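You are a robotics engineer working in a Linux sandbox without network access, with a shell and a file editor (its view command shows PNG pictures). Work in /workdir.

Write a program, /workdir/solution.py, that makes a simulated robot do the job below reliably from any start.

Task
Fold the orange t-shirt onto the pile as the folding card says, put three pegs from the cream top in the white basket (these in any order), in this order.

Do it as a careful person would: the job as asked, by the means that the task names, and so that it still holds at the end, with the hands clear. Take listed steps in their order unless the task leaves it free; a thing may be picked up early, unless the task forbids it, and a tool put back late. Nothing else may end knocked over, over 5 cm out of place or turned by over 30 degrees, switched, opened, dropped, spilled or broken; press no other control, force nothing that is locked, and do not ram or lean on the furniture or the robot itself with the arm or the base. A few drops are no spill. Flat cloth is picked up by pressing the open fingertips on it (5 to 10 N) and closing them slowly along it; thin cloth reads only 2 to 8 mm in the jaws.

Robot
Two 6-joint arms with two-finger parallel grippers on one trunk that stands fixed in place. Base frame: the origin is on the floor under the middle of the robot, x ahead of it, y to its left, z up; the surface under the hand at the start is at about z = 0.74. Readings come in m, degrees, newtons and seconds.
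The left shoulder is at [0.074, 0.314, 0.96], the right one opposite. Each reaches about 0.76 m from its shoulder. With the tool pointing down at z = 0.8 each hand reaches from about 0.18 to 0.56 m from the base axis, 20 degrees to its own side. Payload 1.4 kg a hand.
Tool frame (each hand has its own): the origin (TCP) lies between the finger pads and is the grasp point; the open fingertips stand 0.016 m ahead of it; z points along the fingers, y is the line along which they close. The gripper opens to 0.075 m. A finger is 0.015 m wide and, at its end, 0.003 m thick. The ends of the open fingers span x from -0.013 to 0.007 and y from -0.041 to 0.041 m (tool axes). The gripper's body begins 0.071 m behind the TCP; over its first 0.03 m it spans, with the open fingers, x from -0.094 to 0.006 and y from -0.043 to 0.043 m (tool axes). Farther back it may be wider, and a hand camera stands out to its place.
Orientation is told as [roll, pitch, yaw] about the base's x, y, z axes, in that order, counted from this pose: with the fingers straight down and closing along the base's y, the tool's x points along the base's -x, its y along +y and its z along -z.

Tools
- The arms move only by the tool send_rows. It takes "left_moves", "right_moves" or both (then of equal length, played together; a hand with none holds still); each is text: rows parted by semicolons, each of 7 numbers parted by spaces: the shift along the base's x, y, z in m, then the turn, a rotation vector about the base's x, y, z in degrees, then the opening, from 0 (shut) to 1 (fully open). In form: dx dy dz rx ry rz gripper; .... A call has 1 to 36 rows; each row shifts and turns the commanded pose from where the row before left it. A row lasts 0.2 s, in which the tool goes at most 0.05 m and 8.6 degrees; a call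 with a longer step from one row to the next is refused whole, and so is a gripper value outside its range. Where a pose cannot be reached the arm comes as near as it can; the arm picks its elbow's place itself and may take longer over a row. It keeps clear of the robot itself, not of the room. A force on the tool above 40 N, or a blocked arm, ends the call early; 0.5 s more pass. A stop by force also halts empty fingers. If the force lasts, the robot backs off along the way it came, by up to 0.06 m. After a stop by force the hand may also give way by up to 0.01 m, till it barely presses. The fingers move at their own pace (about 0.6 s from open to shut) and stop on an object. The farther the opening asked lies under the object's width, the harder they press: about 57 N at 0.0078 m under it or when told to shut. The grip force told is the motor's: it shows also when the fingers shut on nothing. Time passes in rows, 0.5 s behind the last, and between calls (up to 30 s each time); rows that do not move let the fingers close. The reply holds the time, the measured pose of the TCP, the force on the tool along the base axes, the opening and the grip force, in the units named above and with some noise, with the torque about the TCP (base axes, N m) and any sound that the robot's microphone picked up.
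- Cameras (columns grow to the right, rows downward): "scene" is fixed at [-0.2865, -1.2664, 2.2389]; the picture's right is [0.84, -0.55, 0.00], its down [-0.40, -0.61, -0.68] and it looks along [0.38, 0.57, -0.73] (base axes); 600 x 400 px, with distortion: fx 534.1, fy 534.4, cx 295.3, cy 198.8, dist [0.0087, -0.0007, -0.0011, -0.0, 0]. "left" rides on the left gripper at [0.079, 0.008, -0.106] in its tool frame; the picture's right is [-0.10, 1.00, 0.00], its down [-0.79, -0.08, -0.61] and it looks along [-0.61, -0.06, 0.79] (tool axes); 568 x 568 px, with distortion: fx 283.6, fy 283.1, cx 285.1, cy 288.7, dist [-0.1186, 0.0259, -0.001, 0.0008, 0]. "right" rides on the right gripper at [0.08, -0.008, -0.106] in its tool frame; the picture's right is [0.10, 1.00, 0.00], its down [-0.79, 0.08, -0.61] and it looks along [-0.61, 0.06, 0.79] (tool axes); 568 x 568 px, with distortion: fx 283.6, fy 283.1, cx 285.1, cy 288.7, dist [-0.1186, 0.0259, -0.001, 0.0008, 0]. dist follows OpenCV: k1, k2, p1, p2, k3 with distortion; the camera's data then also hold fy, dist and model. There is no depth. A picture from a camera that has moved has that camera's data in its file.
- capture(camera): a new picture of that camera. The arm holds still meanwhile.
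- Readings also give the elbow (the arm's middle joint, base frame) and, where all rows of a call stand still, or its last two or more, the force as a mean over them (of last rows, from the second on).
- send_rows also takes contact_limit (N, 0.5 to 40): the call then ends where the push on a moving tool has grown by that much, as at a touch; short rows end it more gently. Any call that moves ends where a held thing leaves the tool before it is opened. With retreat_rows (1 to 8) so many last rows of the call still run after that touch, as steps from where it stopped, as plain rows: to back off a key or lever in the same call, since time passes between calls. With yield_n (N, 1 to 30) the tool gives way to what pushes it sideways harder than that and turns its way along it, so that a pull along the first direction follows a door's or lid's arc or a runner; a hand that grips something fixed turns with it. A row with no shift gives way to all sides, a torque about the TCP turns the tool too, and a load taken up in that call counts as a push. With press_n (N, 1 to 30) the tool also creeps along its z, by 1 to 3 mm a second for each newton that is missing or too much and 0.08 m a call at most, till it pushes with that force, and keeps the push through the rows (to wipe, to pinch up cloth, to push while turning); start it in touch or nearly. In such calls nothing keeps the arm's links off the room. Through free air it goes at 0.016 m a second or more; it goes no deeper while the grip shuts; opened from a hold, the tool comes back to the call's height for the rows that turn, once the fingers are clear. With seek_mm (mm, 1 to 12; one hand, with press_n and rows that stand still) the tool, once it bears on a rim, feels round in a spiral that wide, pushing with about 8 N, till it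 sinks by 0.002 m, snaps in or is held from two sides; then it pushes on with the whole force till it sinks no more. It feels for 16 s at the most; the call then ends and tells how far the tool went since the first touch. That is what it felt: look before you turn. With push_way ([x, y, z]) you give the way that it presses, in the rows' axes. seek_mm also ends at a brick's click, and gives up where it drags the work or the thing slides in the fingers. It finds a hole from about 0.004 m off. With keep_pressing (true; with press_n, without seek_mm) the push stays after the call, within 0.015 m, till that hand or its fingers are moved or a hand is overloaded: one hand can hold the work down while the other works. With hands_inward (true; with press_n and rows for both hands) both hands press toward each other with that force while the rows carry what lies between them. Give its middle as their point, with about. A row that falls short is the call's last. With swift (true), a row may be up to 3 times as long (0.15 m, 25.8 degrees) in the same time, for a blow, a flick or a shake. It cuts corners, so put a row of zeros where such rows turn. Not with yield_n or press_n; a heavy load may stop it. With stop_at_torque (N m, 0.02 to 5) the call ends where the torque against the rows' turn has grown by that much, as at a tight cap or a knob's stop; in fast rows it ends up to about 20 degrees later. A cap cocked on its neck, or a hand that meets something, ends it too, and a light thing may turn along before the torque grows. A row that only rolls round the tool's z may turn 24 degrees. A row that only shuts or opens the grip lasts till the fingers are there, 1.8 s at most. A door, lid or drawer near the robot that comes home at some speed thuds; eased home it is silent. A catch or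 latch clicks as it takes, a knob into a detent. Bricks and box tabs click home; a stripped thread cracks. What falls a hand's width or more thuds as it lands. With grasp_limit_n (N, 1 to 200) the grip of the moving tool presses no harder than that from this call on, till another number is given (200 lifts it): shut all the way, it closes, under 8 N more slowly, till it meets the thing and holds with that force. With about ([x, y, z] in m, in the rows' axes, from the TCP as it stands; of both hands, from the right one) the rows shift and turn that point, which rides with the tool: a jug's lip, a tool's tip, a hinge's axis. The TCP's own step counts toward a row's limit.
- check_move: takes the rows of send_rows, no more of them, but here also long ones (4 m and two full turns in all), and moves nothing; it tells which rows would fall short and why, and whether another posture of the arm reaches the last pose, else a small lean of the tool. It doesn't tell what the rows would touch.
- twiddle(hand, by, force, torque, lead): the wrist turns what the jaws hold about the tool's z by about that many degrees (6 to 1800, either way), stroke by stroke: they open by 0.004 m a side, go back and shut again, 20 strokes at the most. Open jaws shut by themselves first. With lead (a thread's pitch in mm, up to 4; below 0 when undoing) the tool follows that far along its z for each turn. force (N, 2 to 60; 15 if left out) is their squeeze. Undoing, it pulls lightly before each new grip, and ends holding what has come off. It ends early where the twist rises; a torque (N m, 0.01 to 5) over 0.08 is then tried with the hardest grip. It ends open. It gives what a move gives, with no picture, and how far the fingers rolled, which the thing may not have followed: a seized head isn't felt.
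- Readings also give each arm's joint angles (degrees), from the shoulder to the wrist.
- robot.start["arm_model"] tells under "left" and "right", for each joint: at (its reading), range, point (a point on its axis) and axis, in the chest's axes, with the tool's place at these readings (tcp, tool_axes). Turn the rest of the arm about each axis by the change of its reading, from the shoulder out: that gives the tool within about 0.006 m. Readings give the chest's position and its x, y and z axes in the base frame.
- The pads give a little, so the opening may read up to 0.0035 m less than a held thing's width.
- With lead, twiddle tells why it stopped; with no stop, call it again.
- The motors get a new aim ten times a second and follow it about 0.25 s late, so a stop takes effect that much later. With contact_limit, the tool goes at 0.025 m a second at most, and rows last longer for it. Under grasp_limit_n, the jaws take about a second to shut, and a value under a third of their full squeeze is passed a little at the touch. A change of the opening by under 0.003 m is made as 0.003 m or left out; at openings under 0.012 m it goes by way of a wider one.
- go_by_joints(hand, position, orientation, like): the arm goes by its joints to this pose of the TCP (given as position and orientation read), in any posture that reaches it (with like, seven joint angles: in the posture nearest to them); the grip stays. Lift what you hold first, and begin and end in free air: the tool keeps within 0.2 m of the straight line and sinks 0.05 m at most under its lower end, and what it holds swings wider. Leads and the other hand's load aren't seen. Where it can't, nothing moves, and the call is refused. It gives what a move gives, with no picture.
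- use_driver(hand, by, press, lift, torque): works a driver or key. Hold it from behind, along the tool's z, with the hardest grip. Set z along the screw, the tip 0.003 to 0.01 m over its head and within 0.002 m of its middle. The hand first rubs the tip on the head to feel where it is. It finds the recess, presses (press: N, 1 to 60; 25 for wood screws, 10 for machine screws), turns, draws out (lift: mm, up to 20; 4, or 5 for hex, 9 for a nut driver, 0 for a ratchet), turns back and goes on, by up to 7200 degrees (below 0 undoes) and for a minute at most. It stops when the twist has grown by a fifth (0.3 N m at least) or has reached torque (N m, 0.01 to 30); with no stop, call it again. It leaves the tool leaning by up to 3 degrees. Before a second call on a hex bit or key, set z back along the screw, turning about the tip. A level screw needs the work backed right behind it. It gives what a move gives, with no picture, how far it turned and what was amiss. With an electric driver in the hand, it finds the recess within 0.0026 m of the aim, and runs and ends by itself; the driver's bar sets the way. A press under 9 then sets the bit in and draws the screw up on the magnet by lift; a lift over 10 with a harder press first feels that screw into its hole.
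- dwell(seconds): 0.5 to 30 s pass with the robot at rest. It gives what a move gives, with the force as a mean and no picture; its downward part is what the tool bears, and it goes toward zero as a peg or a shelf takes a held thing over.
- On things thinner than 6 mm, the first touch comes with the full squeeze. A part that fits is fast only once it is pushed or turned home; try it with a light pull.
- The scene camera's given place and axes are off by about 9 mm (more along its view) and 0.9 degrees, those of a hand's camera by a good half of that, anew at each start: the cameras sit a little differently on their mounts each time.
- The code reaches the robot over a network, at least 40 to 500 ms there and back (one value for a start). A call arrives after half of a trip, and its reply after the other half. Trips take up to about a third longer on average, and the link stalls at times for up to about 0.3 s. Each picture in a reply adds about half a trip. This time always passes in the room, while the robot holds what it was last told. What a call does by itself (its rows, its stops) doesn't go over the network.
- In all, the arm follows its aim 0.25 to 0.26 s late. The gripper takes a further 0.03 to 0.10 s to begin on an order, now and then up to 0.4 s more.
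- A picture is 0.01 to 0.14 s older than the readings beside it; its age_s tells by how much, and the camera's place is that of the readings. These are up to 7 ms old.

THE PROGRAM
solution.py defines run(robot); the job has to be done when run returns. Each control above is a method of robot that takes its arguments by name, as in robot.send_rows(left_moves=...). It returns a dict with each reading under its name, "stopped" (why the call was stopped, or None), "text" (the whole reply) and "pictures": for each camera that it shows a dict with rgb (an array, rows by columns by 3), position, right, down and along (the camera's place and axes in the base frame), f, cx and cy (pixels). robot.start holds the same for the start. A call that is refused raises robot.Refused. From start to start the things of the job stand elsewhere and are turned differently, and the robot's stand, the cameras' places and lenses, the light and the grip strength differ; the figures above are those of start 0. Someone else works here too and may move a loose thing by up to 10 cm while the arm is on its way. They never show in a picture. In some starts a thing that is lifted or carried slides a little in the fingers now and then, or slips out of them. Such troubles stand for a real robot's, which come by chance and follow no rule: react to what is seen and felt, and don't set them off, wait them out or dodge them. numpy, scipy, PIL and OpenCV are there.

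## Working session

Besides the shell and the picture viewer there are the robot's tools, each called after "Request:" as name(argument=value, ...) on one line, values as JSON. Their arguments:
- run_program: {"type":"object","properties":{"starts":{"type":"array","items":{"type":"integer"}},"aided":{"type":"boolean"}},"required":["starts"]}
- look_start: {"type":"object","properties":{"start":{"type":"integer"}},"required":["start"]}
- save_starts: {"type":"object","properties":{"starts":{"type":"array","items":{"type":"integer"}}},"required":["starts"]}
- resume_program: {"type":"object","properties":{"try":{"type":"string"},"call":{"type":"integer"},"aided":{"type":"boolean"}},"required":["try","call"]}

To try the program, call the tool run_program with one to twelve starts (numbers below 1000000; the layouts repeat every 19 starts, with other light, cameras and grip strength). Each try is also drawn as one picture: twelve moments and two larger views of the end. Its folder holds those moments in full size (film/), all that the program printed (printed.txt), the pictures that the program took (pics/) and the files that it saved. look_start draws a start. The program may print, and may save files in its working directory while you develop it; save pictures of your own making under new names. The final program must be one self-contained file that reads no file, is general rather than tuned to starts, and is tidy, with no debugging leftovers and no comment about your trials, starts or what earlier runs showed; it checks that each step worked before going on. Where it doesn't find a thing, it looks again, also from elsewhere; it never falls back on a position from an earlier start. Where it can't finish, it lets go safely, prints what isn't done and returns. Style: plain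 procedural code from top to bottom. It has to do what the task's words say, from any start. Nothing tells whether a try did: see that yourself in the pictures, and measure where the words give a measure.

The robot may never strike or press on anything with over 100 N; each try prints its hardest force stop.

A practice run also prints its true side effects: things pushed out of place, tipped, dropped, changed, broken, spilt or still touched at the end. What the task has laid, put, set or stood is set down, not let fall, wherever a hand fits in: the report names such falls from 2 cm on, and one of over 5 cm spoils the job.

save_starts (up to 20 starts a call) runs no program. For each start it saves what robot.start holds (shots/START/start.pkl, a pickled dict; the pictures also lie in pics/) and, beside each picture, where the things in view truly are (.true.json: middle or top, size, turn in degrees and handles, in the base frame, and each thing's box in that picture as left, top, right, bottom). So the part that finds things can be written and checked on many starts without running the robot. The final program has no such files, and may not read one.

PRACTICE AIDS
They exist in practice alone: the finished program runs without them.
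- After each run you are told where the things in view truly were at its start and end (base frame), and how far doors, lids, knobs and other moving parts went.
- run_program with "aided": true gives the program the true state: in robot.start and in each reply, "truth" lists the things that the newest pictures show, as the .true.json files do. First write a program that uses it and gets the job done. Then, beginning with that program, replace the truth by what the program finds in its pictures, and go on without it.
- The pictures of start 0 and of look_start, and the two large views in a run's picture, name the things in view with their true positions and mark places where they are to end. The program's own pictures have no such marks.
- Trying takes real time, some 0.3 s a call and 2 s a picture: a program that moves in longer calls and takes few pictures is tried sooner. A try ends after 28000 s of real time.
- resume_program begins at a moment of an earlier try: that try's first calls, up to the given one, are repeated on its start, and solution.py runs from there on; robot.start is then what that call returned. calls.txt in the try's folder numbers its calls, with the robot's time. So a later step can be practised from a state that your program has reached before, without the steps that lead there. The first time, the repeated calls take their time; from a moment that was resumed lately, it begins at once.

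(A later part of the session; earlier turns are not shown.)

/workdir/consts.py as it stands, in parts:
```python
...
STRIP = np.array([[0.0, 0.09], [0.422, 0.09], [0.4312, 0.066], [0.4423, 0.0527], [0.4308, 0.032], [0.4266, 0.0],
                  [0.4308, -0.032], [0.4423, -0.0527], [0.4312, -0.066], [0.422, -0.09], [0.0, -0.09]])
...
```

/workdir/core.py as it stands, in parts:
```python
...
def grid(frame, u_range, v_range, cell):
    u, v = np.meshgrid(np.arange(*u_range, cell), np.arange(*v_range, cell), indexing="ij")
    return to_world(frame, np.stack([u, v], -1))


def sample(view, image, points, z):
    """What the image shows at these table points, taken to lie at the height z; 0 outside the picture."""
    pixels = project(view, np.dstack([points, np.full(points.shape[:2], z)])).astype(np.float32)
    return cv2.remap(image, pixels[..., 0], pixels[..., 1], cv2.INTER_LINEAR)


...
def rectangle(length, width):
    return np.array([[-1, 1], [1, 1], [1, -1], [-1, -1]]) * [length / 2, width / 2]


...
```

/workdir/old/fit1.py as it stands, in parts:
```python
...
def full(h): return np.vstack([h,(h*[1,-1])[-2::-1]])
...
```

```bash
cd /workdir && mkdir -p old && for f in core cloth see fold half xfer pegs exp; do cp $f.py old/${f}_019.py; done; cat ctop.py tr.py top.py row.py; python3 tr.py runs/019_*; for d in runs/019_*; do echo == $d; grep -vE '^  #|^above|^down|^MARK|^slid|^peg|^set down|^resting' $d/say.txt | cut -c1-190 | head -48; done
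```

```text
# ctop.py out cols cell tags runs... : top view centred on the truth of the shirt, for each single view with the tag (tag[:cam[:idx]])
import sys,pickle,os
from core import *
out,nc,cell=sys.argv[1],int(sys.argv[2]),float(sys.argv[3]);T=[]; H=float(os.environ.get('H',.16))
for run in sys.argv[5:]:
    S=pickle.load(open(run+'/shots.pkl','rb'))
    for sp in sys.argv[4].split(','):
        tag,cam,i=(sp.split(':')+['',''])[:3]
        V=[v for t,v in S if t==tag and v['name']!='scene' and (not cam or v['name']==cam)]
        if len(V)<=int(i or 0): T.append(np.zeros((len(np.arange(-H,H,cell)),)*2+(3,),np.uint8)); continue
        v=V[int(i or 0)]; Z=.80 if tag in('done','patted','fixed') else .77 if tag=='pile' else .755
        m={'done':'done','patted':'done','fixed':'done','pile':'done','packet':'half'}.get(tag,tag)
        try:
            _,_,ex=pickle.load(open(f'{run}/mark_{m}.pkl','rb'))
            f=ex['pile'] if 'pile' in ex else np.r_[to_world(ex['shirt'],[.11,0]),ex['shirt'][2]]
        except FileNotFoundError: f=np.array([.4,0,0])
        G=grid(f,(-H,H),(-H,H),cell); im=np.ascontiguousarray(sample(v,v['rgb'],G,Z)[::-1,::-1])
        n=im.shape[0]; cv2.rectangle(im,(int(n/2-.0945/cell),int(n/2-.1145/cell)),(int(n/2+.0945/cell),int(n/2+.1145/cell)),(0,255,255),1)
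        cv2.putText(im,run.split('start')[-1]+' '+tag,(3,13),0,0.45,(0,255,255),1); T.append(im)
while len(T)%nc: T.append(T[0]*0)
cv2.imwrite(out,np.vstack([np.hstack(T[i:i+nc]) for i in range(0,len(T),nc)])[:,:,::-1])
# tr.py runs... : truth of the shirt at each mark and at the end
import pickle,sys,re,numpy as np
for run in sys.argv[1:]:
    L=pickle.load(open(run+'/log.pkl','rb')); marks=dict(re.findall(r'MARK (\w+) call (\d+)',open(run+'/say.txt').read())); marks['end']=len(L)-1
    o=[]
    for tag,n in marks.items():
        for a,b,c in L[:int(n)+1][::-1]:
            T=[t for t in c.get('truth',[]) if t['name']=='orange t-shirt' and 'centre' in t]
            if T: t=T[0]; o.append(f"{tag} {1000*(t['centre'][2]-.74):.0f}/{1000*(t['top_z']-.74):.0f}"); break
    print(run[-9:],' | '.join(o),'open',t['lies_open'])
# top.py out cols cell tags runs... : mosaic top view of all views with a tag (fingers masked)
import sys,pickle,os
from core import *
XR=eval(os.environ.get('XR','(0.17,0.62)'));YR=eval(os.environ.get('YR','(-0.28,0.3)'));Z=float(os.environ.get('Z',.748))
out,nc,cell=sys.argv[1],int(sys.argv[2]),float(sys.argv[3]);T=[]
for run in sys.argv[5:]:
    S=pickle.load(open(run+'/shots.pkl','rb'))
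    for tag in sys.argv[4].split(','):
        G=grid(np.zeros(3),XR,YR,cell); best=np.full(G.shape[:2],-1e9); im=np.zeros(G.shape[:2]+(3,),np.uint8)
        for t,v in S:
            if t!=tag: continue
            c=sample(v,v['rgb'],G,Z); dark=cv2.dilate((c.max(-1)<70).astype(np.uint8),np.ones((5,5)))
            sc=-np.linalg.norm(G-v['place'][:2],axis=-1)-dark*5; m=sc>best; im[m]=c[m]; best[m]=sc[m]
        im=np.ascontiguousarray(im[::-1,::-1]); cv2.putText(im,run.split('start')[-1]+' '+tag,(3,13),0,0.45,(0,255,255),1); T.append(im)
while len(T)%nc: T.append(T[0]*0)
cv2.imwrite(out,np.vstack([np.hstack(T[i:i+nc]) for i in range(0,len(T),nc)])[:,:,::-1])
# row.py out zoom y0,y1,x0,x1 tag[:cam[:index]],.. runs... : one row a run, one shot a tag
import sys,pickle
from core import *
out,z=sys.argv[1],float(sys.argv[2]); y0,y1,x0,x1=map(int,sys.argv[3].split(',')); R=[]
for run in sys.argv[5:]:
    S=pickle.load(open(run+'/shots.pkl','rb')); T=[]
    for sp in sys.argv[4].split(','):
        tag,cam,i=(sp.split(':')+['',''])[:3]
        V=[v for t,v in S if t==tag and v['name']!='scene' and (not cam or v['name']==cam)]
        im=V[int(i or 0)]['rgb'] if len(V)>int(i or 0) else np.zeros((568,568,3),np.uint8)
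        im=np.ascontiguousarray(cv2.resize(im[::-1,::-1][y0:y1,x0:x1],None,fx=z,fy=z,interpolation=cv2.INTER_CUBIC))
        cv2.putText(im,run.split('start')[-1]+' '+tag,(3,13),0,0.45,(0,255,255),1); T.append(im)
    R.append(np.hstack(T))
cv2.imwrite(out,np.vstack(R)[:,:,::-1])
9_start27 survey 2/7 | near 4/21 | slid 4/21 | far 7/24 | turned 7/24 | half 14/40 | staged 13/38 | done 55/84 | pat0 54/83 | pat1 53/77 | pat2 53/76 | pat3 53/72 | end 53/72 open 0.28
9_start33 survey 2/7 | near 4/32 | slid 4/26 | far 7/29 | turned 7/29 | half 16/49 | staged 15/44 | done 56/95 | pat0 56/92 | pat1 54/89 | pat2 53/79 | pat3 52/78 | end 52/78 open 0.26
9_start36 survey 2/7 | near 4/23 | slid 4/22 | far 7/28 | turned 6/27 | half 13/42 | staged 13/41 | done 50/75 | pat0 50/73 | pat1 49/73 | pat2 48/70 | pat3 48/71 | end 48/71 open 0.32
9_start38 survey 2/7 | near 4/22 | slid 4/19 | far 7/31 | turned 7/31 | half 15/48 | staged 15/47 | done 56/85 | pat0 55/81 | pat1 54/81 | pat2 54/81 | pat3 54/80 | end 54/80 open 0.27
9_start40 survey 2/7 | near 4/21 | slid 4/19 | far 7/30 | turned 7/30 | half 13/40 | staged 13/39 | done 55/84 | pat0 55/83 | pat1 54/80 | pat2 53/77 | pat3 53/74 | end 53/74 open 0.27
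9_start60 survey 2/7 | near 4/20 | slid 4/20 | far 7/31 | turned 7/32 | half 15/44 | staged 14/43 | done 55/82 | pat0 54/82 | pat1 53/80 | pat2 53/78 | pat3 53/72 | end 53/72 open 0.28
== runs/019_start27
variant {'flap roll': 0.05, 'sleeve z': 0.009, 'far v': 0.045, 'together': True, 'shoulder roll': 0.14, 'shoulder least': 0.002, 'h': 0.2, 'pull': 0.115, 'short': 0.012, 'power': 2.0, 'sprea
calibrated 0.88742566 [274, 210, 153, 131, 154, 358, 239, 230, 208, 233, 202] [array([0.383 , 0.1156, 0.7422]), array([ 0.3812, -0.126 ,  0.7419])]
THINGS 0.73579925 0.7542253 [ 0.3577 -0.3463  0.218 ] [0.416  0.396  1.6581] [array([0.4173, 0.5822, 2.4066]), array([ 0.4334, -0.6224, -2.3749]), array([0.2464, 0.3813, 2.5888])] 1
ROUGH PILE [ -3.4795   8.5104 -16.9375]
grasp left 0.0 0.0 lean 0 yaw -89
grasp right 0.0 0.28 lean 5 yaw -73
pinched [0.0031, 0.0025] [55.1, 54.9] l [ 6.3 -2.3 -1. ] rot [-1.  -0.1 -0.1] r [ 1.5 -0.9 -0.9] rot [ 0.7 -0.9  0.2]
end l [ 2.7 -2.9  1.4] rot [-0.1  0.1  0.2] r [2.2 6.9 3.7] rot [ 0.   0.4 -0.5]
NEAR [0.0802 0.0911]
far flap place 0.0076118269295849875 [-0.1347  0.    ] 270.0
SLID [ 11.3535  -0.6968 -34.2926]
grasp left 0.0 0.0 lean 0 yaw -92
grasp right 0.0 0.28 lean 14 yaw 72
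pinched [0.005, 0.0022] [12.6, 46.5] l [-7.9  0.  -0.2] rot [ 1.7 -0.4  0.4] r [-6.6 -1.3 -0.1] rot [-0.8  1.2 -0.1]
end l [-0.1  2.  -1.2] rot [ 0.5 -0.2 -0.7] r [-0.1  1.6 -0.8] rot [-0.6 -0.3  0.3]
WIDTH [0.1763 0.1701]
folding place 0.09999999999999998 [ 0.236   0.0166 -0.    ] [0.1363 0.    ]
WIDTH [0.1742 0.1691]
TURNED [-1.6835 -7.6526 31.3726]
pinched [0.002, 0.0028] [55.0, 54.7] l [-21.9   4.   -3. ] rot [ 6.1  0.1 -1.4] r [-2.  -1.9  0. ] rot [-0.5  0.2  0.1]
half end l [ 3.3 -9.3  5.3] rot [ 0.8 -1.5  0.9] r [7.5 8.8 3.3] rot [ 0.9 -1.7 -1.2]
PACKET [ 0.3677 -0.0147  0.1872] [  9.2627 -27.4941 155.8249] 236 [0.0917 0.0941] [0.0832 0.0911]
lining up 0.46609053283937496 [0.2024 0.0168 0.018 ] [-165.3302   31.4477 -169.1509] bend -0.20000000000000018 distance 0.3899666833293656
PACKET [ 0.2038  0.0228 -0.0175] [  1.3947   6.0269 -35.5865] 110 [0.0834 0.0918] [0.0876 0.0917]
PILE [ 0.3685 -0.3431  0.1975] [ 10.8016   3.1948 -20.5272] 105 [  7.3221  11.7052 -37.4647]
pinched [0.005] [54.6] r [4.2 4.1 2.1] rot [-0.3 -1.4 -0.7]
towed r [0.9 1.  0. ] rot [ 0.7 -0.4  0.2]
PILE DRAWN [0.4571 0.3309 0.2046] [ -7.3221 -11.7052  37.4647]
laid r [-0.6  4.6  2.6] rot [-0.2 -0.4 -0.1]
PILE MOVED [ -7.3808 -11.4118  37.4647]
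ROUND 0 [0.416  0.388  1.6581] 0.7626211 [array([0.4175, 0.5815, 2.4068]), array([ 0.4327, -0.6228, -2.3714]), array([0.2479, 0.3825, 2.5909])] 3
TROUBLE the fingers missed a peg Traceback (most recent call last):
  File "solution.py", line 1436, in gather_pegs
    bring_peg(job, peg)
    ~~~~~~~~~^^^^^^^^^^
  File "solution.py", line 1412, in bring_peg
    put_in_basket(job, "left", pick_peg(job, "left", peg))
                               ~~~~~~~~^^^^^^^^^^^^^^^^^^
  File "solution.py", line 1305, in pick_peg
    raise Trouble("the fingers missed a peg")
<run_path>.Trouble: the fingers missed a peg

ROUND 1 [0.416  0.388  1.6581] 0.76179004 [array([ 0.4334, -0.6227, -2.3693]), array([0.5059, 0.582 , 2.4361]), array([0.247 , 0.3811, 2.5856])] 3
basket seen [0.416  0.396  1.6581] 0.5554586 [0. 8. 0.]
basket seen [0.424  0.388  1.5708] 0.57433605 [  8.       0.     -87.2665]
basket seen [0.424  0.396  1.5708] 0.5271799 [  8.       8.     -87.2665]
ROUND 2 [0.424  0.388  1.5708] 0.8283905 [array([ 0.4273,  0.3354, -2.6538]), array([0.3685, 0.4168, 1.1283]), array([ 0.4263,  0.3827, -2.8754])] 0
== runs/019_start33
variant {'flap roll': 0.0, 'sleeve z': 0.009, 'far v': 0.045, 'together': False, 'shoulder roll': 0.06, 'shoulder least': 0.002, 'h': 0.2, 'pull': 0.115, 'short': 0.012, 'power': 2.0, 'sprea
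calibrated 0.775364 [166, 199, 148, 167, 50, 231, 287, 203, 233, 229, 116] [array([ 0.4767, -0.039 ,  0.7418]), array([ 0.4789, -0.2858,  0.7421])]
THINGS 0.790297 0.8044371 [ 0.5474 -0.601   0.2178] [0.552  0.268  0.9599] [array([ 0.3654,  0.2771, -2.7767]), array([ 0.3457, -0.5504,  1.2187]), array([0.3515, 0.1614, 1.647 ])] 1
ROUGH PILE [ -4.1956  -3.2976 -43.8729]
grasp left 0.0 0.28 lean 5 yaw -93
grasp right 0.0 0.0 lean 0 yaw -77
pinched [0.0025, 0.0034] [55.0, 46.9] l [ 5.1  0.9 -1.1] rot [-0.6 -0.4  0.6] r [3.4 0.1 0.1] rot [-0.6 -0.1  0.3]
end l [ 0.9 -1.1 -2. ] rot [ 0.5 -0.5  0.2] r [2.3 0.6 1.1] rot [-0.7  0.5  0. ]
NEAR [0.0689 0.0884]
far flap place 0.5000132119880967 [-0.134  0.08 ] 110.62648062470963
SLID [ 7.6035  0.4049 10.7449]
grasp left 0.0 0.28 lean 32 yaw -53
grasp right 0.0 0.4 lean 37 yaw -46
pinched [0.0016, 0.0025] [57.2, 59.6] l [-6.5 -2.5 -3.7] rot [ 0.9  0.6 -0.1] r [-3.9 -4.3 -1.4] rot [ 1.   1.1 -0.9]
end l [ 0.1 -1.  -2.9] rot [ 0.2 -0.8 -0.1] r [ 3.4 -0.8  4.7] rot [-0.2 -0.5 -0.1]
WIDTH [0.1663 0.1823]
folding place 0.9565301178883368 [ 0.2871 -0.0905 -0.15  ] [0.082 0.   ]
WIDTH [0.1636 0.1795]
TURNED [  2.6589   9.1045 -52.8726]
pinched [0.0032] [48.2] l [ 8.2 -1.1  0.9] rot [-1.7  0.   0.2]
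pinched [0.0038] [54.9] r [5.3 1.5 0.4] rot [ 1.1 -0.3  0. ]
half end l [-8.7 -0.1 -3. ] rot [ 1.   0.3 -0.4] r [ 3.5  5.1 -2.1] rot [ 0.4 -0.2 -0.7]
PACKET [ 0.4261 -0.1074 -0.1465] [14.6404 -0.9453 56.3935] 180 [0.0838 0.0696] [0.0909 0.0954]
lining up 0.2549224486787319 [ 0.3781 -0.1188  0.0178] [-47.9486 -11.3949 164.2908] bend -0.20000000000000018 distance 0.5099666833293656
PACKET [ 0.3866 -0.1438  0.1556] [  8.4425 -25.0242 137.7818] 137 [0.0962 0.0794] [0.0749 0.0865]
PILE [ 0.551  -0.595   0.2311] [ 3.5468  5.9757 13.284 ] 110 [ -0.6488   2.6781 -30.5889]
pinched [0.004] [51.4] r [1.7 5.8 3.3] rot [-2.  -0.4 -0.8]
pinched [0.0067] [49.7] r [2.1 5.8 3.4] rot [-1.5 -0.8 -1. ]
towed r [-1.9  3.1 -4.4] rot [-1.4  0.1 -0.5]
PILE DRAWN [13.188  11.1517  9.1155] [ 2.7178 -6.6428 30.5889]
laid r [2.3 5.8 5.4] rot [-1.2 -0.4 -1. ]
PILE MOVED [ 4.453  -6.2123 82.9488]
ROUND 0 [0.56   0.268  0.9599] 0.8100655 [array([ 0.3656,  0.2761, -2.7724]), array([ 0.346 , -0.5491,  1.2151]), array([0.3507, 0.1596, 1.6518])] 3
basket seen [0.56   0.26   0.9599] 0.58912605 [ 0. -8.  0.]
basket seen [0.568  0.26   0.9599] 0.62126833 [ 8. -8.  0.]
basket seen [0.56   0.268  0.9599] 0.598698 [0. 0. 0.]
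ROUND 1 [0.56   0.268  0.9599] 0.7899828 [array([ 0.5458,  0.2302, -2.8388]), array([ 0.5478,  0.3274, -3.0488]), array([0.5214, 0.2797, 3.1004])] 0
== runs/019_start36
variant {'flap roll': 0.05, 'sleeve z': 0.009, 'far v': 0.045, 'together': False, 'shoulder roll': 0.1, 'shoulder least': 0.002, 'h': 0.2, 'pull': 0.115, 'short': 0.012, 'power': 2.0, 'sprea
calibrated 0.8040222 [180, 229, 126, 156, 66, 200, 313, 160, 261, 192, 211] [array([0.413 , 0.0099, 0.7418]), array([ 0.4103, -0.2326,  0.7419])]
THINGS 0.78791034 0.78648496 [ 0.476  -0.5227 -0.2437] [0.48   0.252  1.8326] [array([0.3021, 0.2607, 1.8398]), array([ 0.2715, -0.5124,  2.4795]), array([ 0.4586,  0.4704, -3.115 ])] 1
ROUGH PILE [-4.8243  2.3575  2.0476]
grasp left 0.0 0.28 lean 0 yaw -100
grasp right 0.0 0.0 lean 0 yaw -84
pinched [0.0023, 0.004] [52.8, 10.7] l [ 6.9 -2.   0.6] rot [-1.2 -0.2  0.2] r [-3.8  0.9  0.7] rot [1.2 0.3 0. ]
end l [-4.6  1.1 -3.1] rot [1.  0.8 0.3] r [2.5 0.  3.5] rot [-0.3  0.4  0.2]
NEAR [0.0721 0.0963]
far flap place 0.14314900429506847 [-0.1821  0.04  ] 89.99999999999999
SLID [ 7.9376 -3.5256 12.9748]
grasp left 0.0 0.28 lean 30 yaw -73
grasp right 0.0 0.0 lean 0 yaw -89
pinched [0.0018, 0.0034] [53.2, 45.3] l [-11.9   0.4  -2.2] rot [ 1.7  1.4 -0.3] r [-12.1   0.2  -0.5] rot [ 2.6 -0.  -0. ]
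end l [-2.6 -0.8 -0.2] rot [ 0.4 -0.2 -0.3] r [-1.3  1.6  0.4] rot [ 0.5  0.1 -0.6]
WIDTH [0.1718 0.1921]
folding place 0.5996421658071359 [ 0.2469 -0.0845 -0.15  ] [0.1461 0.    ]
WIDTH [0.1714 0.1871]
TURNED [ -1.2249  18.9512 -96.455 ]
pinched [0.0012] [49.6] l [ 2.6 -0.5  1.3] rot [-0.5  0.3  0.1]
pinched [0.0018] [53.3] l [-5.3  3.3  1. ] rot [ 1.5  0.5 -0.2]
pinched [0.0053] [8.9] r [-4.3 -2.4  2.6] rot [-1.4  1.2  0.2]
half end l [-10.1   3.4  -2.8] rot [ 1.7  1.1 -1. ] r [0.8 3.6 1. ] rot [-0.1  0.2 -0.2]
PACKET [ 0.3664 -0.1206 -0.0418] [  0.2853 -24.7709 204.6629] 174 [0.1293 0.0992] [0.0908 0.108 ]
lining up 0.29923860626989984 [ 0.4047 -0.0974  0.0563] [38.2611 23.2342 98.1373] bend 0.2999999999999998 distance 0.4001123735052801
PACKET [ 0.3989 -0.1005  0.0809] [-5.7468 -3.1839 24.5667] 180 [0.1185 0.0904] [0.0879 0.1147]
PILE [ 0.4811 -0.5187 -0.2894] [  5.1071   4.0519 -45.7637] 129 [  0.2828   6.4095 -43.7161]
pinched [0.0044] [53.0] r [-3.   5.1  1.1] rot [-2.1  0.7 -0.2]
pinched [0.0046] [52.6] r [-1.6  5.6  1.1] rot [-1.9  0.4  0.3]
towed r [ -2.1   0.8 -11.9] rot [-0.8  1.1 -0.2]
PILE DRAWN [3.9809 4.895  5.8091] [-0.2828 -6.4095 43.7161]
laid r [3.8 7.3 7. ] rot [-0.9  0.2 -0.6]
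PILE MOVED [ 1.1781 -2.499  43.7161]
ROUND 0 [0.488  0.252  1.8326] 0.82285625 [array([ 0.2706, -0.5144,  2.4785]), array([0.3021, 0.2607, 1.8427]), array([ 0.4584,  0.471 , -3.1294])] 3
basket seen [0.488  0.252  1.8326] 0.51990765 [0. 0. 0.]
basket seen [0.488  0.252  1.8326] 0.4644583 [0. 0. 0.]
TROUBLE the fingers missed a peg Traceback (most recent call last):
  File "solution.py", line 1436, in gather_pegs
    bring_peg(job, peg)
    ~~~~~~~~~^^^^^^^^^^
  File "solution.py", line 1412, in bring_peg
    put_in_basket(job, "left", pick_peg(job, "left", peg))
                               ~~~~~~~~^^^^^^^^^^^^^^^^^^
  File "solution.py", line 1305, in pick_peg
    raise Trouble("the fingers missed a peg")
<run_path>.Trouble: the fingers missed a peg

ROUND 1 [0.48   0.252  1.8326] 0.8417373 [array([0.4586, 0.2121, 2.9119]), array([0.49  , 0.2546, 3.0358])] 0
== runs/019_start38
variant {'flap roll': 0.05, 'sleeve z': 0.009, 'far v': 0.045, 'together': False, 'shoulder roll': 0.06, 'shoulder least': 0.002, 'h': 0.2, 'pull': 0.115, 'short': 0.012, 'power': 2.0, 'spre
calibrated 0.7117515 [213, 266, 131, 152, 36, 233, 359, 201, 243, 209, 219] [array([0.387 , 0.0455, 0.7419]), array([ 0.3867, -0.1951,  0.7421])]
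THINGS 0.7718353 0.62492496 [ 0.3969 -0.4938  0.0292] [0.416  0.324  1.3963] [array([ 0.2303, -0.5576,  1.822 ]), array([0.4272, 0.46  , 3.1008]), array([ 0.3256,  0.475 , -2.5604])] 1
THINGS 0.7631444 0.7851845 [ 0.4009 -0.4908 -0.0189] [0.408  0.3    1.4835] [array([ 0.231 , -0.555 ,  1.8182]), array([ 0.323 ,  0.4683, -2.5621]), array([0.4196, 0.4512, 3.1141])] 1
ROUGH PILE [ -4.8533   1.3439 -17.1359]
grasp left 0.0 0.5 lean 9 yaw 63
grasp right 0.0 0.0 lean 0 yaw -269
pinched [0.0025, 0.0025] [46.8, 57.1] l [3.5 0.4 0.6] rot [-0.1 -0.7  0.7] r [10.5  1.  -0.6] rot [ 1.2 -0.2 -0.9]
end l [ 3.1 -5.4  3.5] rot [0.1 0.4 0.5] r [9.3 0.9 2.4] rot [ 0.9  0.  -0.7]
NEAR [0.0824 0.0847]
far flap place 0.011999999999999999 [-0.1464  0.02  ] 89.99999999999999
SLID [ 6.8376  0.0944 18.4024]
grasp left 0.0 0.28 lean 18 yaw -73
grasp right 0.0 0.0 lean 0 yaw -269
pinched [0.0019, 0.0032] [57.4, 57.0] l [-9.5  0.9 -1.3] rot [0.6 0.7 0.4] r [-5.6  0.2  0.2] rot [-1.4 -0.2 -0.8]
end l [-3.8 -0.7 -2.3] rot [ 0.5 -0.6 -0.1] r [ 1.  -0.8 -1.3] rot [-0.4 -0.3  0.2]
WIDTH [0.1752 0.1659]
folding place 0.124 [ 0.236  -0.0296  0.    ] [0.1506 0.04  ]
WIDTH [0.1685 0.1654]
TURNED [  0.939   13.1693 -64.3314]
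pinched [0.0034] [48.0] l [5.8 0.2 1.7] rot [-1.3  0.4  0.1]
pinched [0.003] [56.8] r [8.8 0.1 0.7] rot [ 1.9  0.2 -0.5]
half end l [-0.2 -2.3  4.3] rot [-0.5 -0.3  0.2] r [1.6 2.  3.5] rot [ 0.5  0.2 -0.7]
PACKET [ 0.3744 -0.0339 -0.0291] [13.5646 -9.4924 35.1914] 148 [0.0872 0.0777] [0.0821 0.097 ]
lining up 0.12075735298733015 [ 0.2976 -0.0288 -0.0189] [-76.8577   5.179   10.265 ] bend 0.0 distance 0.45999999999999996
PACKET [ 0.3004 -0.0312 -0.0221] [ 2.8446 -2.4376 -3.191 ] 140 [0.0884 0.0818] [0.0745 0.0974]
PILE [ 0.4036 -0.4887 -0.0438] [  2.7354   2.055  -24.9132] 127 [ -2.1179   3.3989 -42.0491]
pinched [0.0057] [54.1] r [2.  6.3 1.5] rot [-2.2  0.3 -0.7]
towed r [-2.5 -2.9 -1.1] rot [ 0.4  0.7 -0.1]
PILE DRAWN [3.3458 3.696  4.0462] [ 2.1179 -3.3989 42.0491]
laid r [-1.1  5.3  6.4] rot [-0.2  1.2 -0.3]
PILE MOVED [ 2.3167 -0.6184 42.0491]
ROUND 0 [0.408  0.308  1.5708] 0.656061 [array([0.4242, 0.4562, 3.1148]), array([ 0.2285, -0.5581,  1.8133]), array([ 0.3253,  0.4743, -2.5735])] 3
TROUBLE the fingers missed a peg Traceback (most recent call last):
  File "solution.py", line 1436, in gather_pegs
    bring_peg(job, peg)
    ~~~~~~~~~^^^^^^^^^^
  File "solution.py", line 1412, in bring_peg
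    put_in_basket(job, "left", pick_peg(job, "left", peg))
                               ~~~~~~~~^^^^^^^^^^^^^^^^^^
  File "solution.py", line 1305, in pick_peg
    raise Trouble("the fingers missed a peg")
<run_path>.Trouble: the fingers missed a peg

ROUND 1 [0.408  0.308  1.5708] 0.6827451 [array([0.425 , 0.4556, 3.1129]), array([ 0.2293, -0.5582,  1.8159]), array([ 0.3262,  0.4725, -2.5664])] 3
basket seen [0.416 0.316 1.309] 0.43069348 [   8.        8.     -261.7994]
basket seen [0.4    0.3    1.4835] 0.33181435 [ -8.      -8.     -87.2665]
TROUBLE the fingers missed a peg Traceback (most recent call last):
== runs/019_start40
variant {'flap roll': 0.0, 'sleeve z': 0.009, 'far v': 0.045, 'together': True, 'shoulder roll': 0.07, 'shoulder least': 0.002, 'h': 0.2, 'pull': 0.115, 'short': 0.012, 'power': 2.0, 'spread
calibrated 0.88116056 [171, 329, 122, 182, 95, 208, 350, 222, 277, 187, 229] [array([ 0.3933, -0.148 ,  0.7419]), array([ 0.3927, -0.3901,  0.742 ])]
THINGS 0.8015162 0.5943728 [ 0.468  -0.6559 -0.266 ] [0.696  0.044  1.0472] [array([ 0.264 , -0.641 ,  2.7865]), array([ 0.3317,  0.097 , -2.3919]), array([ 0.4498,  0.2681, -2.3998])] 1
THINGS 0.80174816 0.73552364 [ 0.4677 -0.656  -0.2731] [0.688 0.036 1.309] [array([ 0.263 , -0.6427,  2.7788]), array([ 0.3317,  0.097 , -2.3919]), array([ 0.4481,  0.265 , -2.4064])] 1
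ROUGH PILE [ -2.8999  10.4504 -42.9055]
grasp left 0.0 0.0 lean 9 yaw -93
grasp right 0.0 0.0 lean 0 yaw -93
pinched [0.0029, 0.0034] [50.7, 50.8] l [ 6.2 -0.1 -1.1] rot [-0.5 -0.7  0.3] r [ 5.7 -1.8  0.5] rot [-0.8 -0.1  0.1]
end l [-2.7 -0.6 -0.9] rot [ 0.8 -0.4  0.3] r [ 4.5 -0.7  3.7] rot [-0.3  0.3  0.1]
NEAR [0.0763 0.0777]
far flap place 0.5292358068717656 [-0.1383  0.12  ] 90.0
SLID [ 9.5288 -0.9134 23.2802]
grasp left 0.0 0.28 lean 39 yaw -73
grasp right 0.0 0.0 lean 0 yaw -89
pinched [0.0019, 0.0034] [51.0, 45.2] l [-6.7 -1.3 -2.8] rot [ 1.   1.2 -1.1] r [-6.2  0.1 -0.4] rot [ 1.7 -0.1  0.1]
end l [ 0.5 -5.9  0.4] rot [ 0.4 -0.6 -0.3] r [ 1.4  0.6 -0. ] rot [ 0.2  0.2 -0.7]
WIDTH [0.1735 0.172 ]
folding place 0.44000000000000017 [ 0.236  -0.1913  0.    ] [0.1411 0.    ]
WIDTH [0.1786 0.1702]
TURNED [ -2.6754   8.5154 -49.3469]
pinched [0.0031, 0.0041] [51.4, 51.1] l [4.4 0.6 0.5] rot [-1.7  0.3 -0.2] r [-0.9 -1.7 -1.4] rot [-0.3  0.8  0.2]
half end l [-7.1  2.5 -1.8] rot [ 1.1  0.7 -0.5] r [0.2 5.5 4.5] rot [-0.1 -0.7 -0.5]
PACKET [ 0.37   -0.1893 -0.0597] [ 12.6698  -0.4309 -10.3474] 227 [0.0939 0.0799] [0.0926 0.0903]
lining up 0.4409656176072919 [ 0.3693 -0.2154  0.2269] [ -0.7559 -26.0624 286.5953] bend 0.49999999999999956 distance 0.41051920814909526
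PACKET [ 0.3673 -0.2195  0.1679] [ -1.9812  -4.1872 -59.0393] 189 [0.0942 0.0885] [0.0823 0.0836]
PILE [ 0.4718 -0.6584 -0.2672] [ 4.1728 -2.3986  5.8539] 104 [  1.2729   8.0517 -37.0516]
pinched [0.0058] [51.4] r [-0.2  4.5  0.8] rot [-1.9 -0.2 -0.5]
towed r [-4.7  7.4 -9.1] rot [-1.6  1.6 -0.2]
PILE DRAWN [34.0259 30.253  26.4802] [ -8.3323 -26.0285  71.9582]
laid r [7.8 2.9 9.1] rot [-1.3 -0.2 -0.8]
PILE MOVED [ -1.6418 -12.7558 141.7714]
ROUND 0 [0.704 0.036 1.309] 0.7008029 [array([ 0.2642, -0.6432,  2.7802]), array([ 0.3316,  0.0972, -2.3928]), array([ 0.4487,  0.268 , -2.4037])] 3
basket seen [0.712 0.044 1.309] 0.31183717 [8. 8. 0.]
basket seen [0.72   0.044  1.2217] 0.25753093 [ 16.       8.     -87.2665]
basket seen [0.72   0.036  1.1345] 0.34493765 [  16.        0.     -174.5329]
ROUND 1 [0.704 0.036 1.309] 0.7116167 [array([0.6835, 0.0057, 2.7042]), array([0.7004, 0.0491, 2.9051])] 0
== runs/019_start60
variant {'flap roll': 0.0, 'sleeve z': 0.009, 'far v': 0.045, 'together': True, 'shoulder roll': 0.1, 'shoulder least': 0.002, 'h': 0.2, 'pull': 0.115, 'short': 0.012, 'power': 2.0, 'spread'
calibrated 0.8062216 [276, 206, 118, 149, 73, 354, 249, 229, 218, 222, 219] [array([0.3839, 0.1198, 0.7421]), array([ 0.3863, -0.1238,  0.7418])]
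THINGS 0.7705573 0.77378756 [ 0.3668 -0.3841  0.1362] [0.448  0.42   1.7453] [array([0.4198, 0.6516, 2.4745]), array([0.2591, 0.3869, 2.9136]), array([ 0.5416, -0.6136,  0.9561])] 1
ROUGH PILE [ -4.7851   6.5782 -25.9167]
grasp left 0.0 0.0 lean 0 yaw -90
grasp right 0.0 0.28 lean 5 yaw -74
pinched [0.003, 0.0023] [52.8, 53.5] l [ 4.1 -1.3  0.5] rot [-1.  -0.2  0. ] r [ 4.   0.1 -1.9] rot [-0.  -0.9  0.4]
end l [ 3.3 -0.9  5.4] rot [-0.7  0.2  0.2] r [-2.3  0.7 -0.2] rot [ 0.7  0.1 -0.2]
NEAR [0.0837 0.1018]
far flap place 0.0 [-0.1525  0.    ] 270.0
SLID [  9.3436  -1.6085 -21.6909]
grasp left 0.0 0.0 lean 0 yaw -91
grasp right 0.0 0.28 lean 14 yaw 73
pinched [0.0025, 0.0016] [52.8, 53.0] l [-6.5  0.3  0.4] rot [1.1 0.2 0.3] r [-8.3  0.   0.3] rot [-1.3  0.4 -0. ]
end l [-2.  -0.4 -0.3] rot [ 0.1  0.3 -0.2] r [ 0.7  2.6 -2.7] rot [-0.2 -0.7  0.1]
WIDTH [0.1766 0.1879]
folding place 0.11999999999999998 [ 0.236   0.0296 -0.    ] [0.1404 0.    ]
WIDTH [0.1743 0.184 ]
TURNED [-0.0511 -6.8    33.3582]
pinched [0.003, 0.0035] [52.9, 52.9] l [1.3 3.4 0.1] rot [-0.7  1.2 -0.4] r [ 1.6 -2.9 -0.7] rot [ 0.6  0.9 -0. ]
half end l [ 2.2 -4.9  5.1] rot [-0.2 -0.3  0.5] r [-4.8  2.3  0.2] rot [-0.9 -0.3  0.3]
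PACKET [0.3634 0.0308 0.0114] [  3.293    3.9019 -21.9773] 250 [0.0972 0.0828] [0.0957 0.0885]
lining up 0.28940215866504176 [0.2179 0.0391 0.0362] [-145.4386    8.2357   24.8489] bend -0.10000000000000009 distance 0.4399958338541356
PACKET [0.2204 0.0387 0.0394] [ 2.465  -0.4067  3.1548] 129 [0.0943 0.0825] [0.0878 0.0901]
PILE [ 0.3775 -0.3786  0.1325] [10.7285  5.4914 -3.7681] 93 [  5.9434  12.0696 -29.6847]
pinched [0.0044] [53.3] r [0.5 4.3 1.4] rot [-1.2  0.3 -0.3]
pinched [0.0053] [53.1] r [1.4 6.5 1.3] rot [-1.7  0.1 -0.1]
towed r [-2.3  1.3 -1.2] rot [0.  0.4 0.6]
PILE DRAWN [0.9022 1.3407 1.7792] [ -5.9434 -12.0696  29.6847]
laid r [-0.4  2.2  2.6] rot [-0.1  0.5  0.3]
PILE MOVED [ -6.1349 -10.6321  29.6847]
ROUND 0 [0.448  0.42   1.7453] 0.7699611 [array([0.4191, 0.6507, 2.4728]), array([0.2592, 0.3858, 2.9088]), array([ 0.5403, -0.6131,  0.9576])] 3
basket seen [0.448  0.42   1.7453] 0.57345206 [0. 0. 0.]
basket seen [0.448  0.42   1.7453] 0.5905768 [0. 0. 0.]
basket seen [0.448  0.42   1.7453] 0.54319656 [0. 0. 0.]
ROUND 1 [0.448  0.412  1.7453] 0.78727674 [array([ 0.4558,  0.3654, -2.5659]), array([0.3947, 0.447 , 1.2213]), array([ 0.4499,  0.4144, -2.8796])] 0
```

```bash
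cd /workdir && python3 ctop.py v/a.png 4 0.0009 packet:right,staged:right,done,patted::3 runs/019_start38 runs/019_start60 runs/019_start36; python3 ctop.py v/b.png 4 0.0009 packet:right,staged:right,done,patted::3 runs/019_start27 runs/019_start33 runs/019_start40; XR='(0.17,0.62)' YR='(-0.48,0.32)' python3 top.py v/c.png 3 0.0016 far runs/019_*
```

```text
(no output)
```

View /workdir/v/a.png

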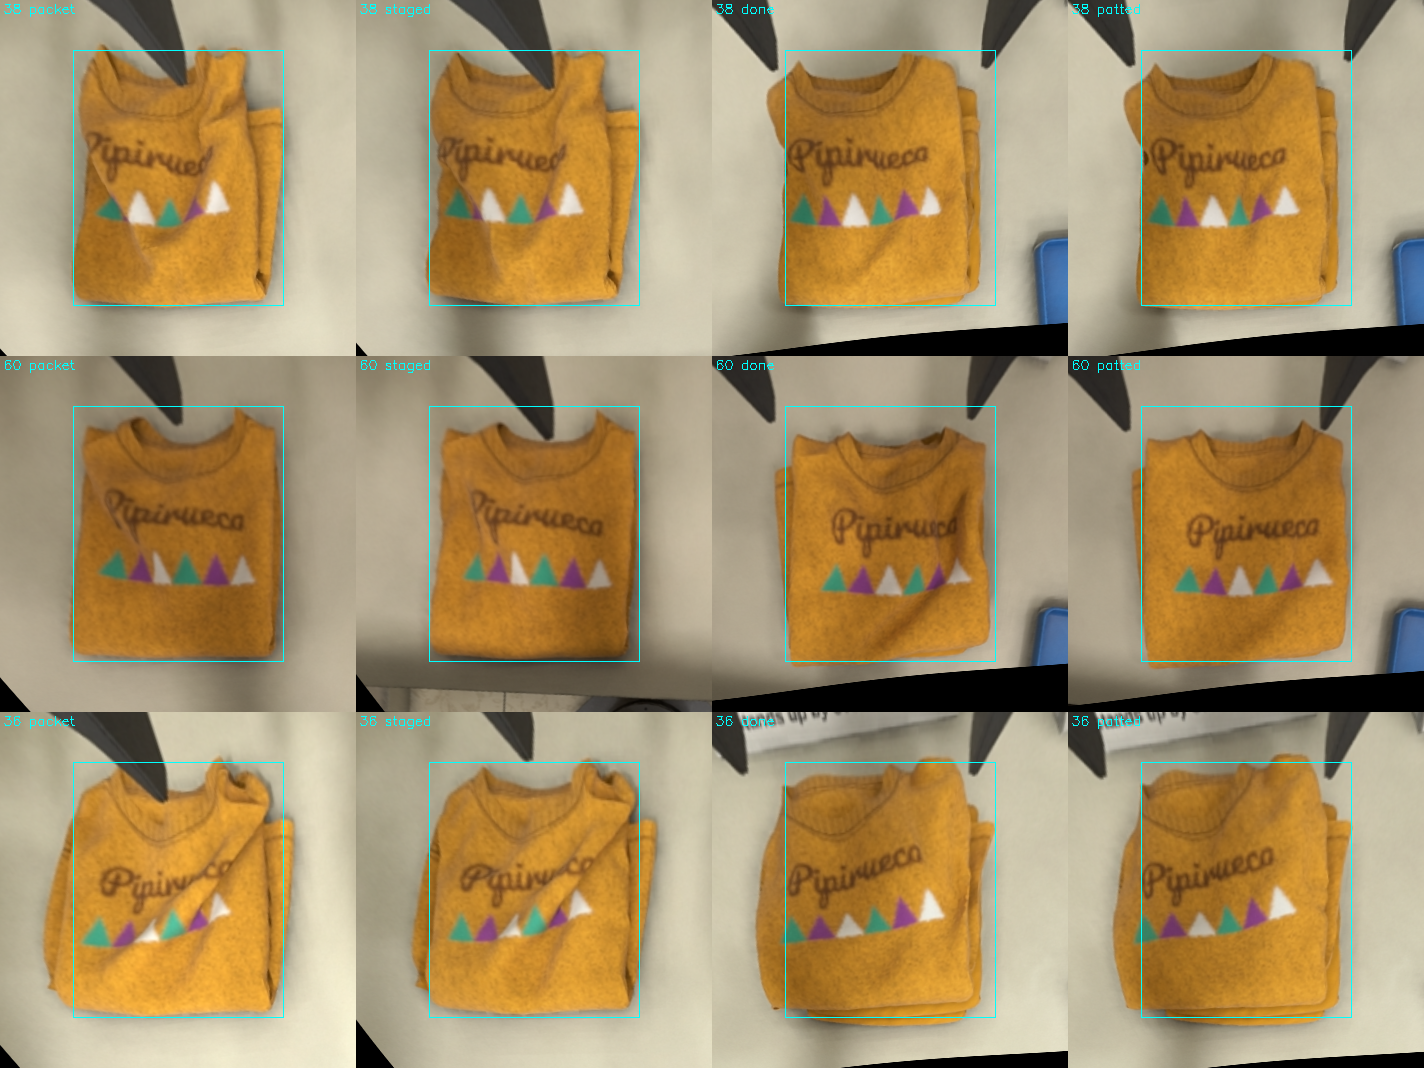

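View /workdir/v/b.png

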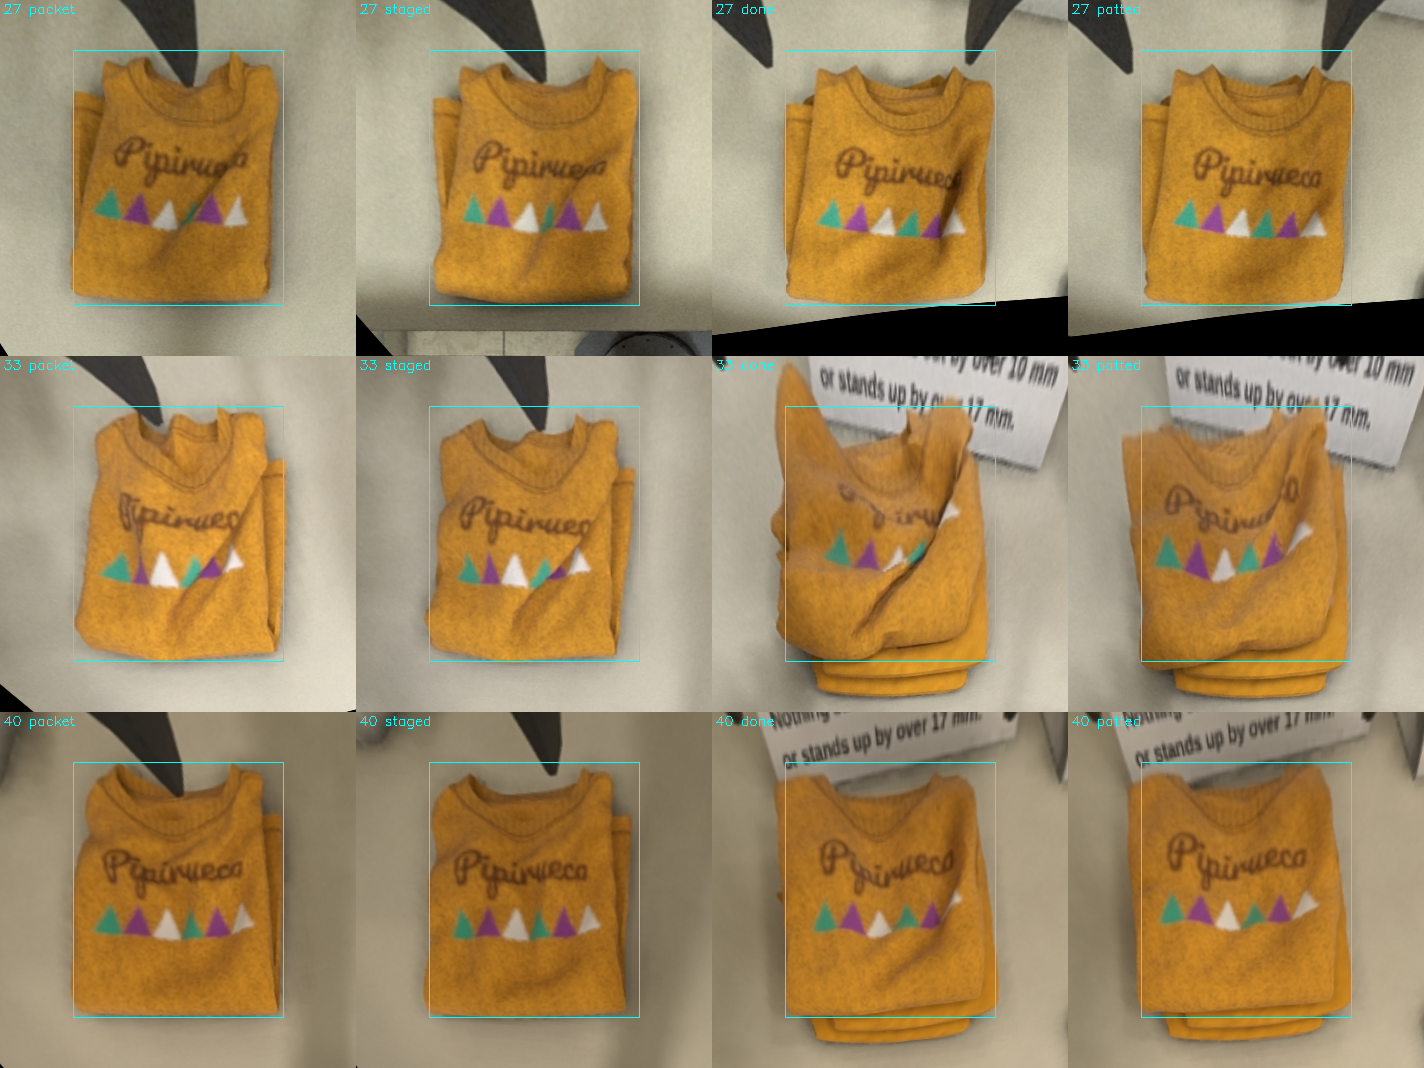

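View /workdir/v/c.png

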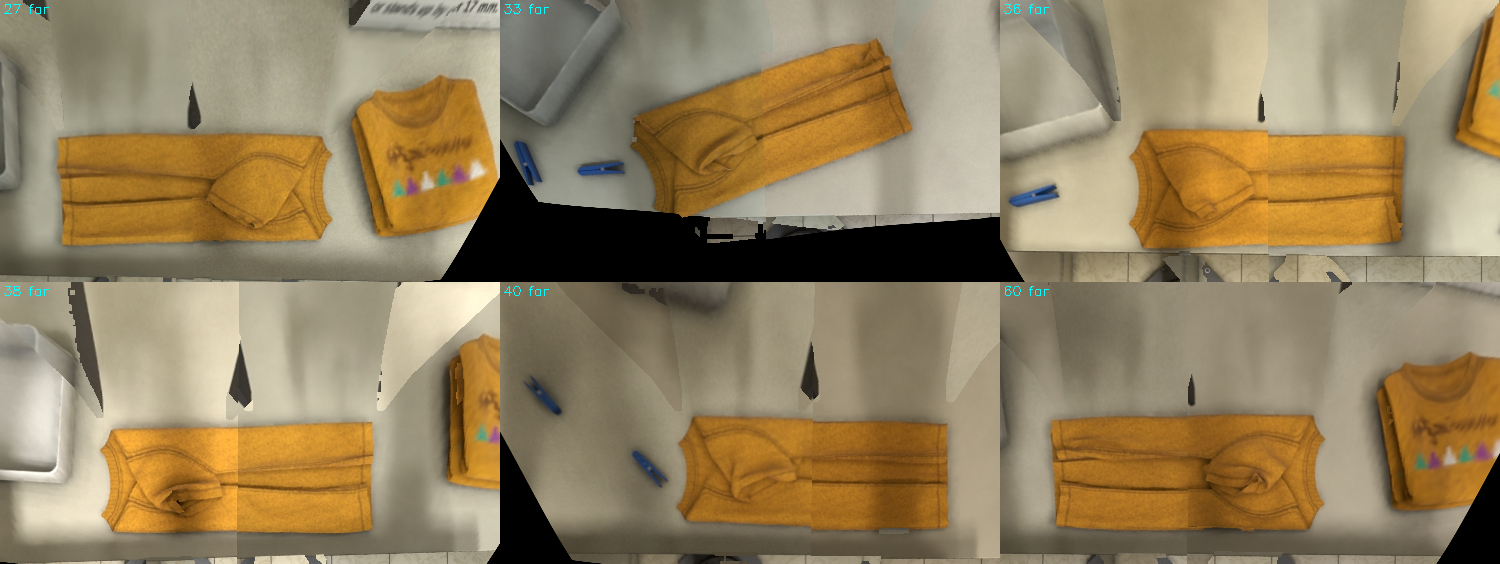

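```bash
cd /workdir && cat > tv.py <<'E'
# tv.py out cols cell tag runs... : top views of both cameras in the frame of a mark (u up), with the STRIP outline
import sys,pickle,os
from core import *
out,nc,cell=sys.argv[1],int(sys.argv[2]),float(sys.argv[3]);T=[]
U=eval(os.environ.get('U','(-0.04,0.47)'));V=eval(os.environ.get('V','(-0.13,0.13)'));Z=float(os.environ.get('Z',.746))
for run in sys.argv[5:]:
    S=pickle.load(open(run+'/shots.pkl','rb'))
    for sp in sys.argv[4].split(','):
        tag,m=(sp.split(':')+[sp])[:2]
        try: f=pickle.load(open(f'{run}/mark_{m}.pkl','rb'))[2]['shirt']
        except FileNotFoundError: f=np.array([.25,0,0])
        G=grid(f,U,V,cell); best=np.full(G.shape[:2],-1e9); im=np.zeros(G.shape[:2]+(3,),np.uint8)
        for t,v in S:
            if t!=tag: continue
            c=sample(v,v['rgb'],G,Z); dark=cv2.dilate((c.max(-1)<70).astype(np.uint8),np.ones((9,9)))
            sc=-np.linalg.norm(G-v['place'][:2],axis=-1)-dark*5; k=sc>best; im[k]=c[k]; best[k]=sc[k]
        P=lambda u,v:(int((v-V[0])/cell),int((u-U[0])/cell))
        cv2.rectangle(im,P(0,-.09),P(.4312 if m in('far','turned') else .22,.09),(0,255,255),1); cv2.line(im,P(U[0],0),P(U[1],0),(0,255,255),1)
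        im=np.ascontiguousarray(im[::-1,::-1]); cv2.putText(im,run.split('start')[-1]+' '+tag,(3,13),0,0.45,(0,255,255),1); T.append(im)
while len(T)%nc: T.append(T[0]*0)
cv2.imwrite(out,np.vstack([np.hstack(T[i:i+nc]) for i in range(0,len(T),nc)])[:,:,::-1])
E
python3 tv.py v/a.png 6 0.00105 turned runs/019_*; python3 row.py v/b.png 0.62 0,568,0,568 up:left,up:right,tow::0,tow::1 runs/019_start{27,60,40} ;  python3 row.py v/c.png 0.62 0,568,0,568 up:left,up:right,tow::0,tow::1 runs/019_start{38,36,33}
```

```text
(no output)
```

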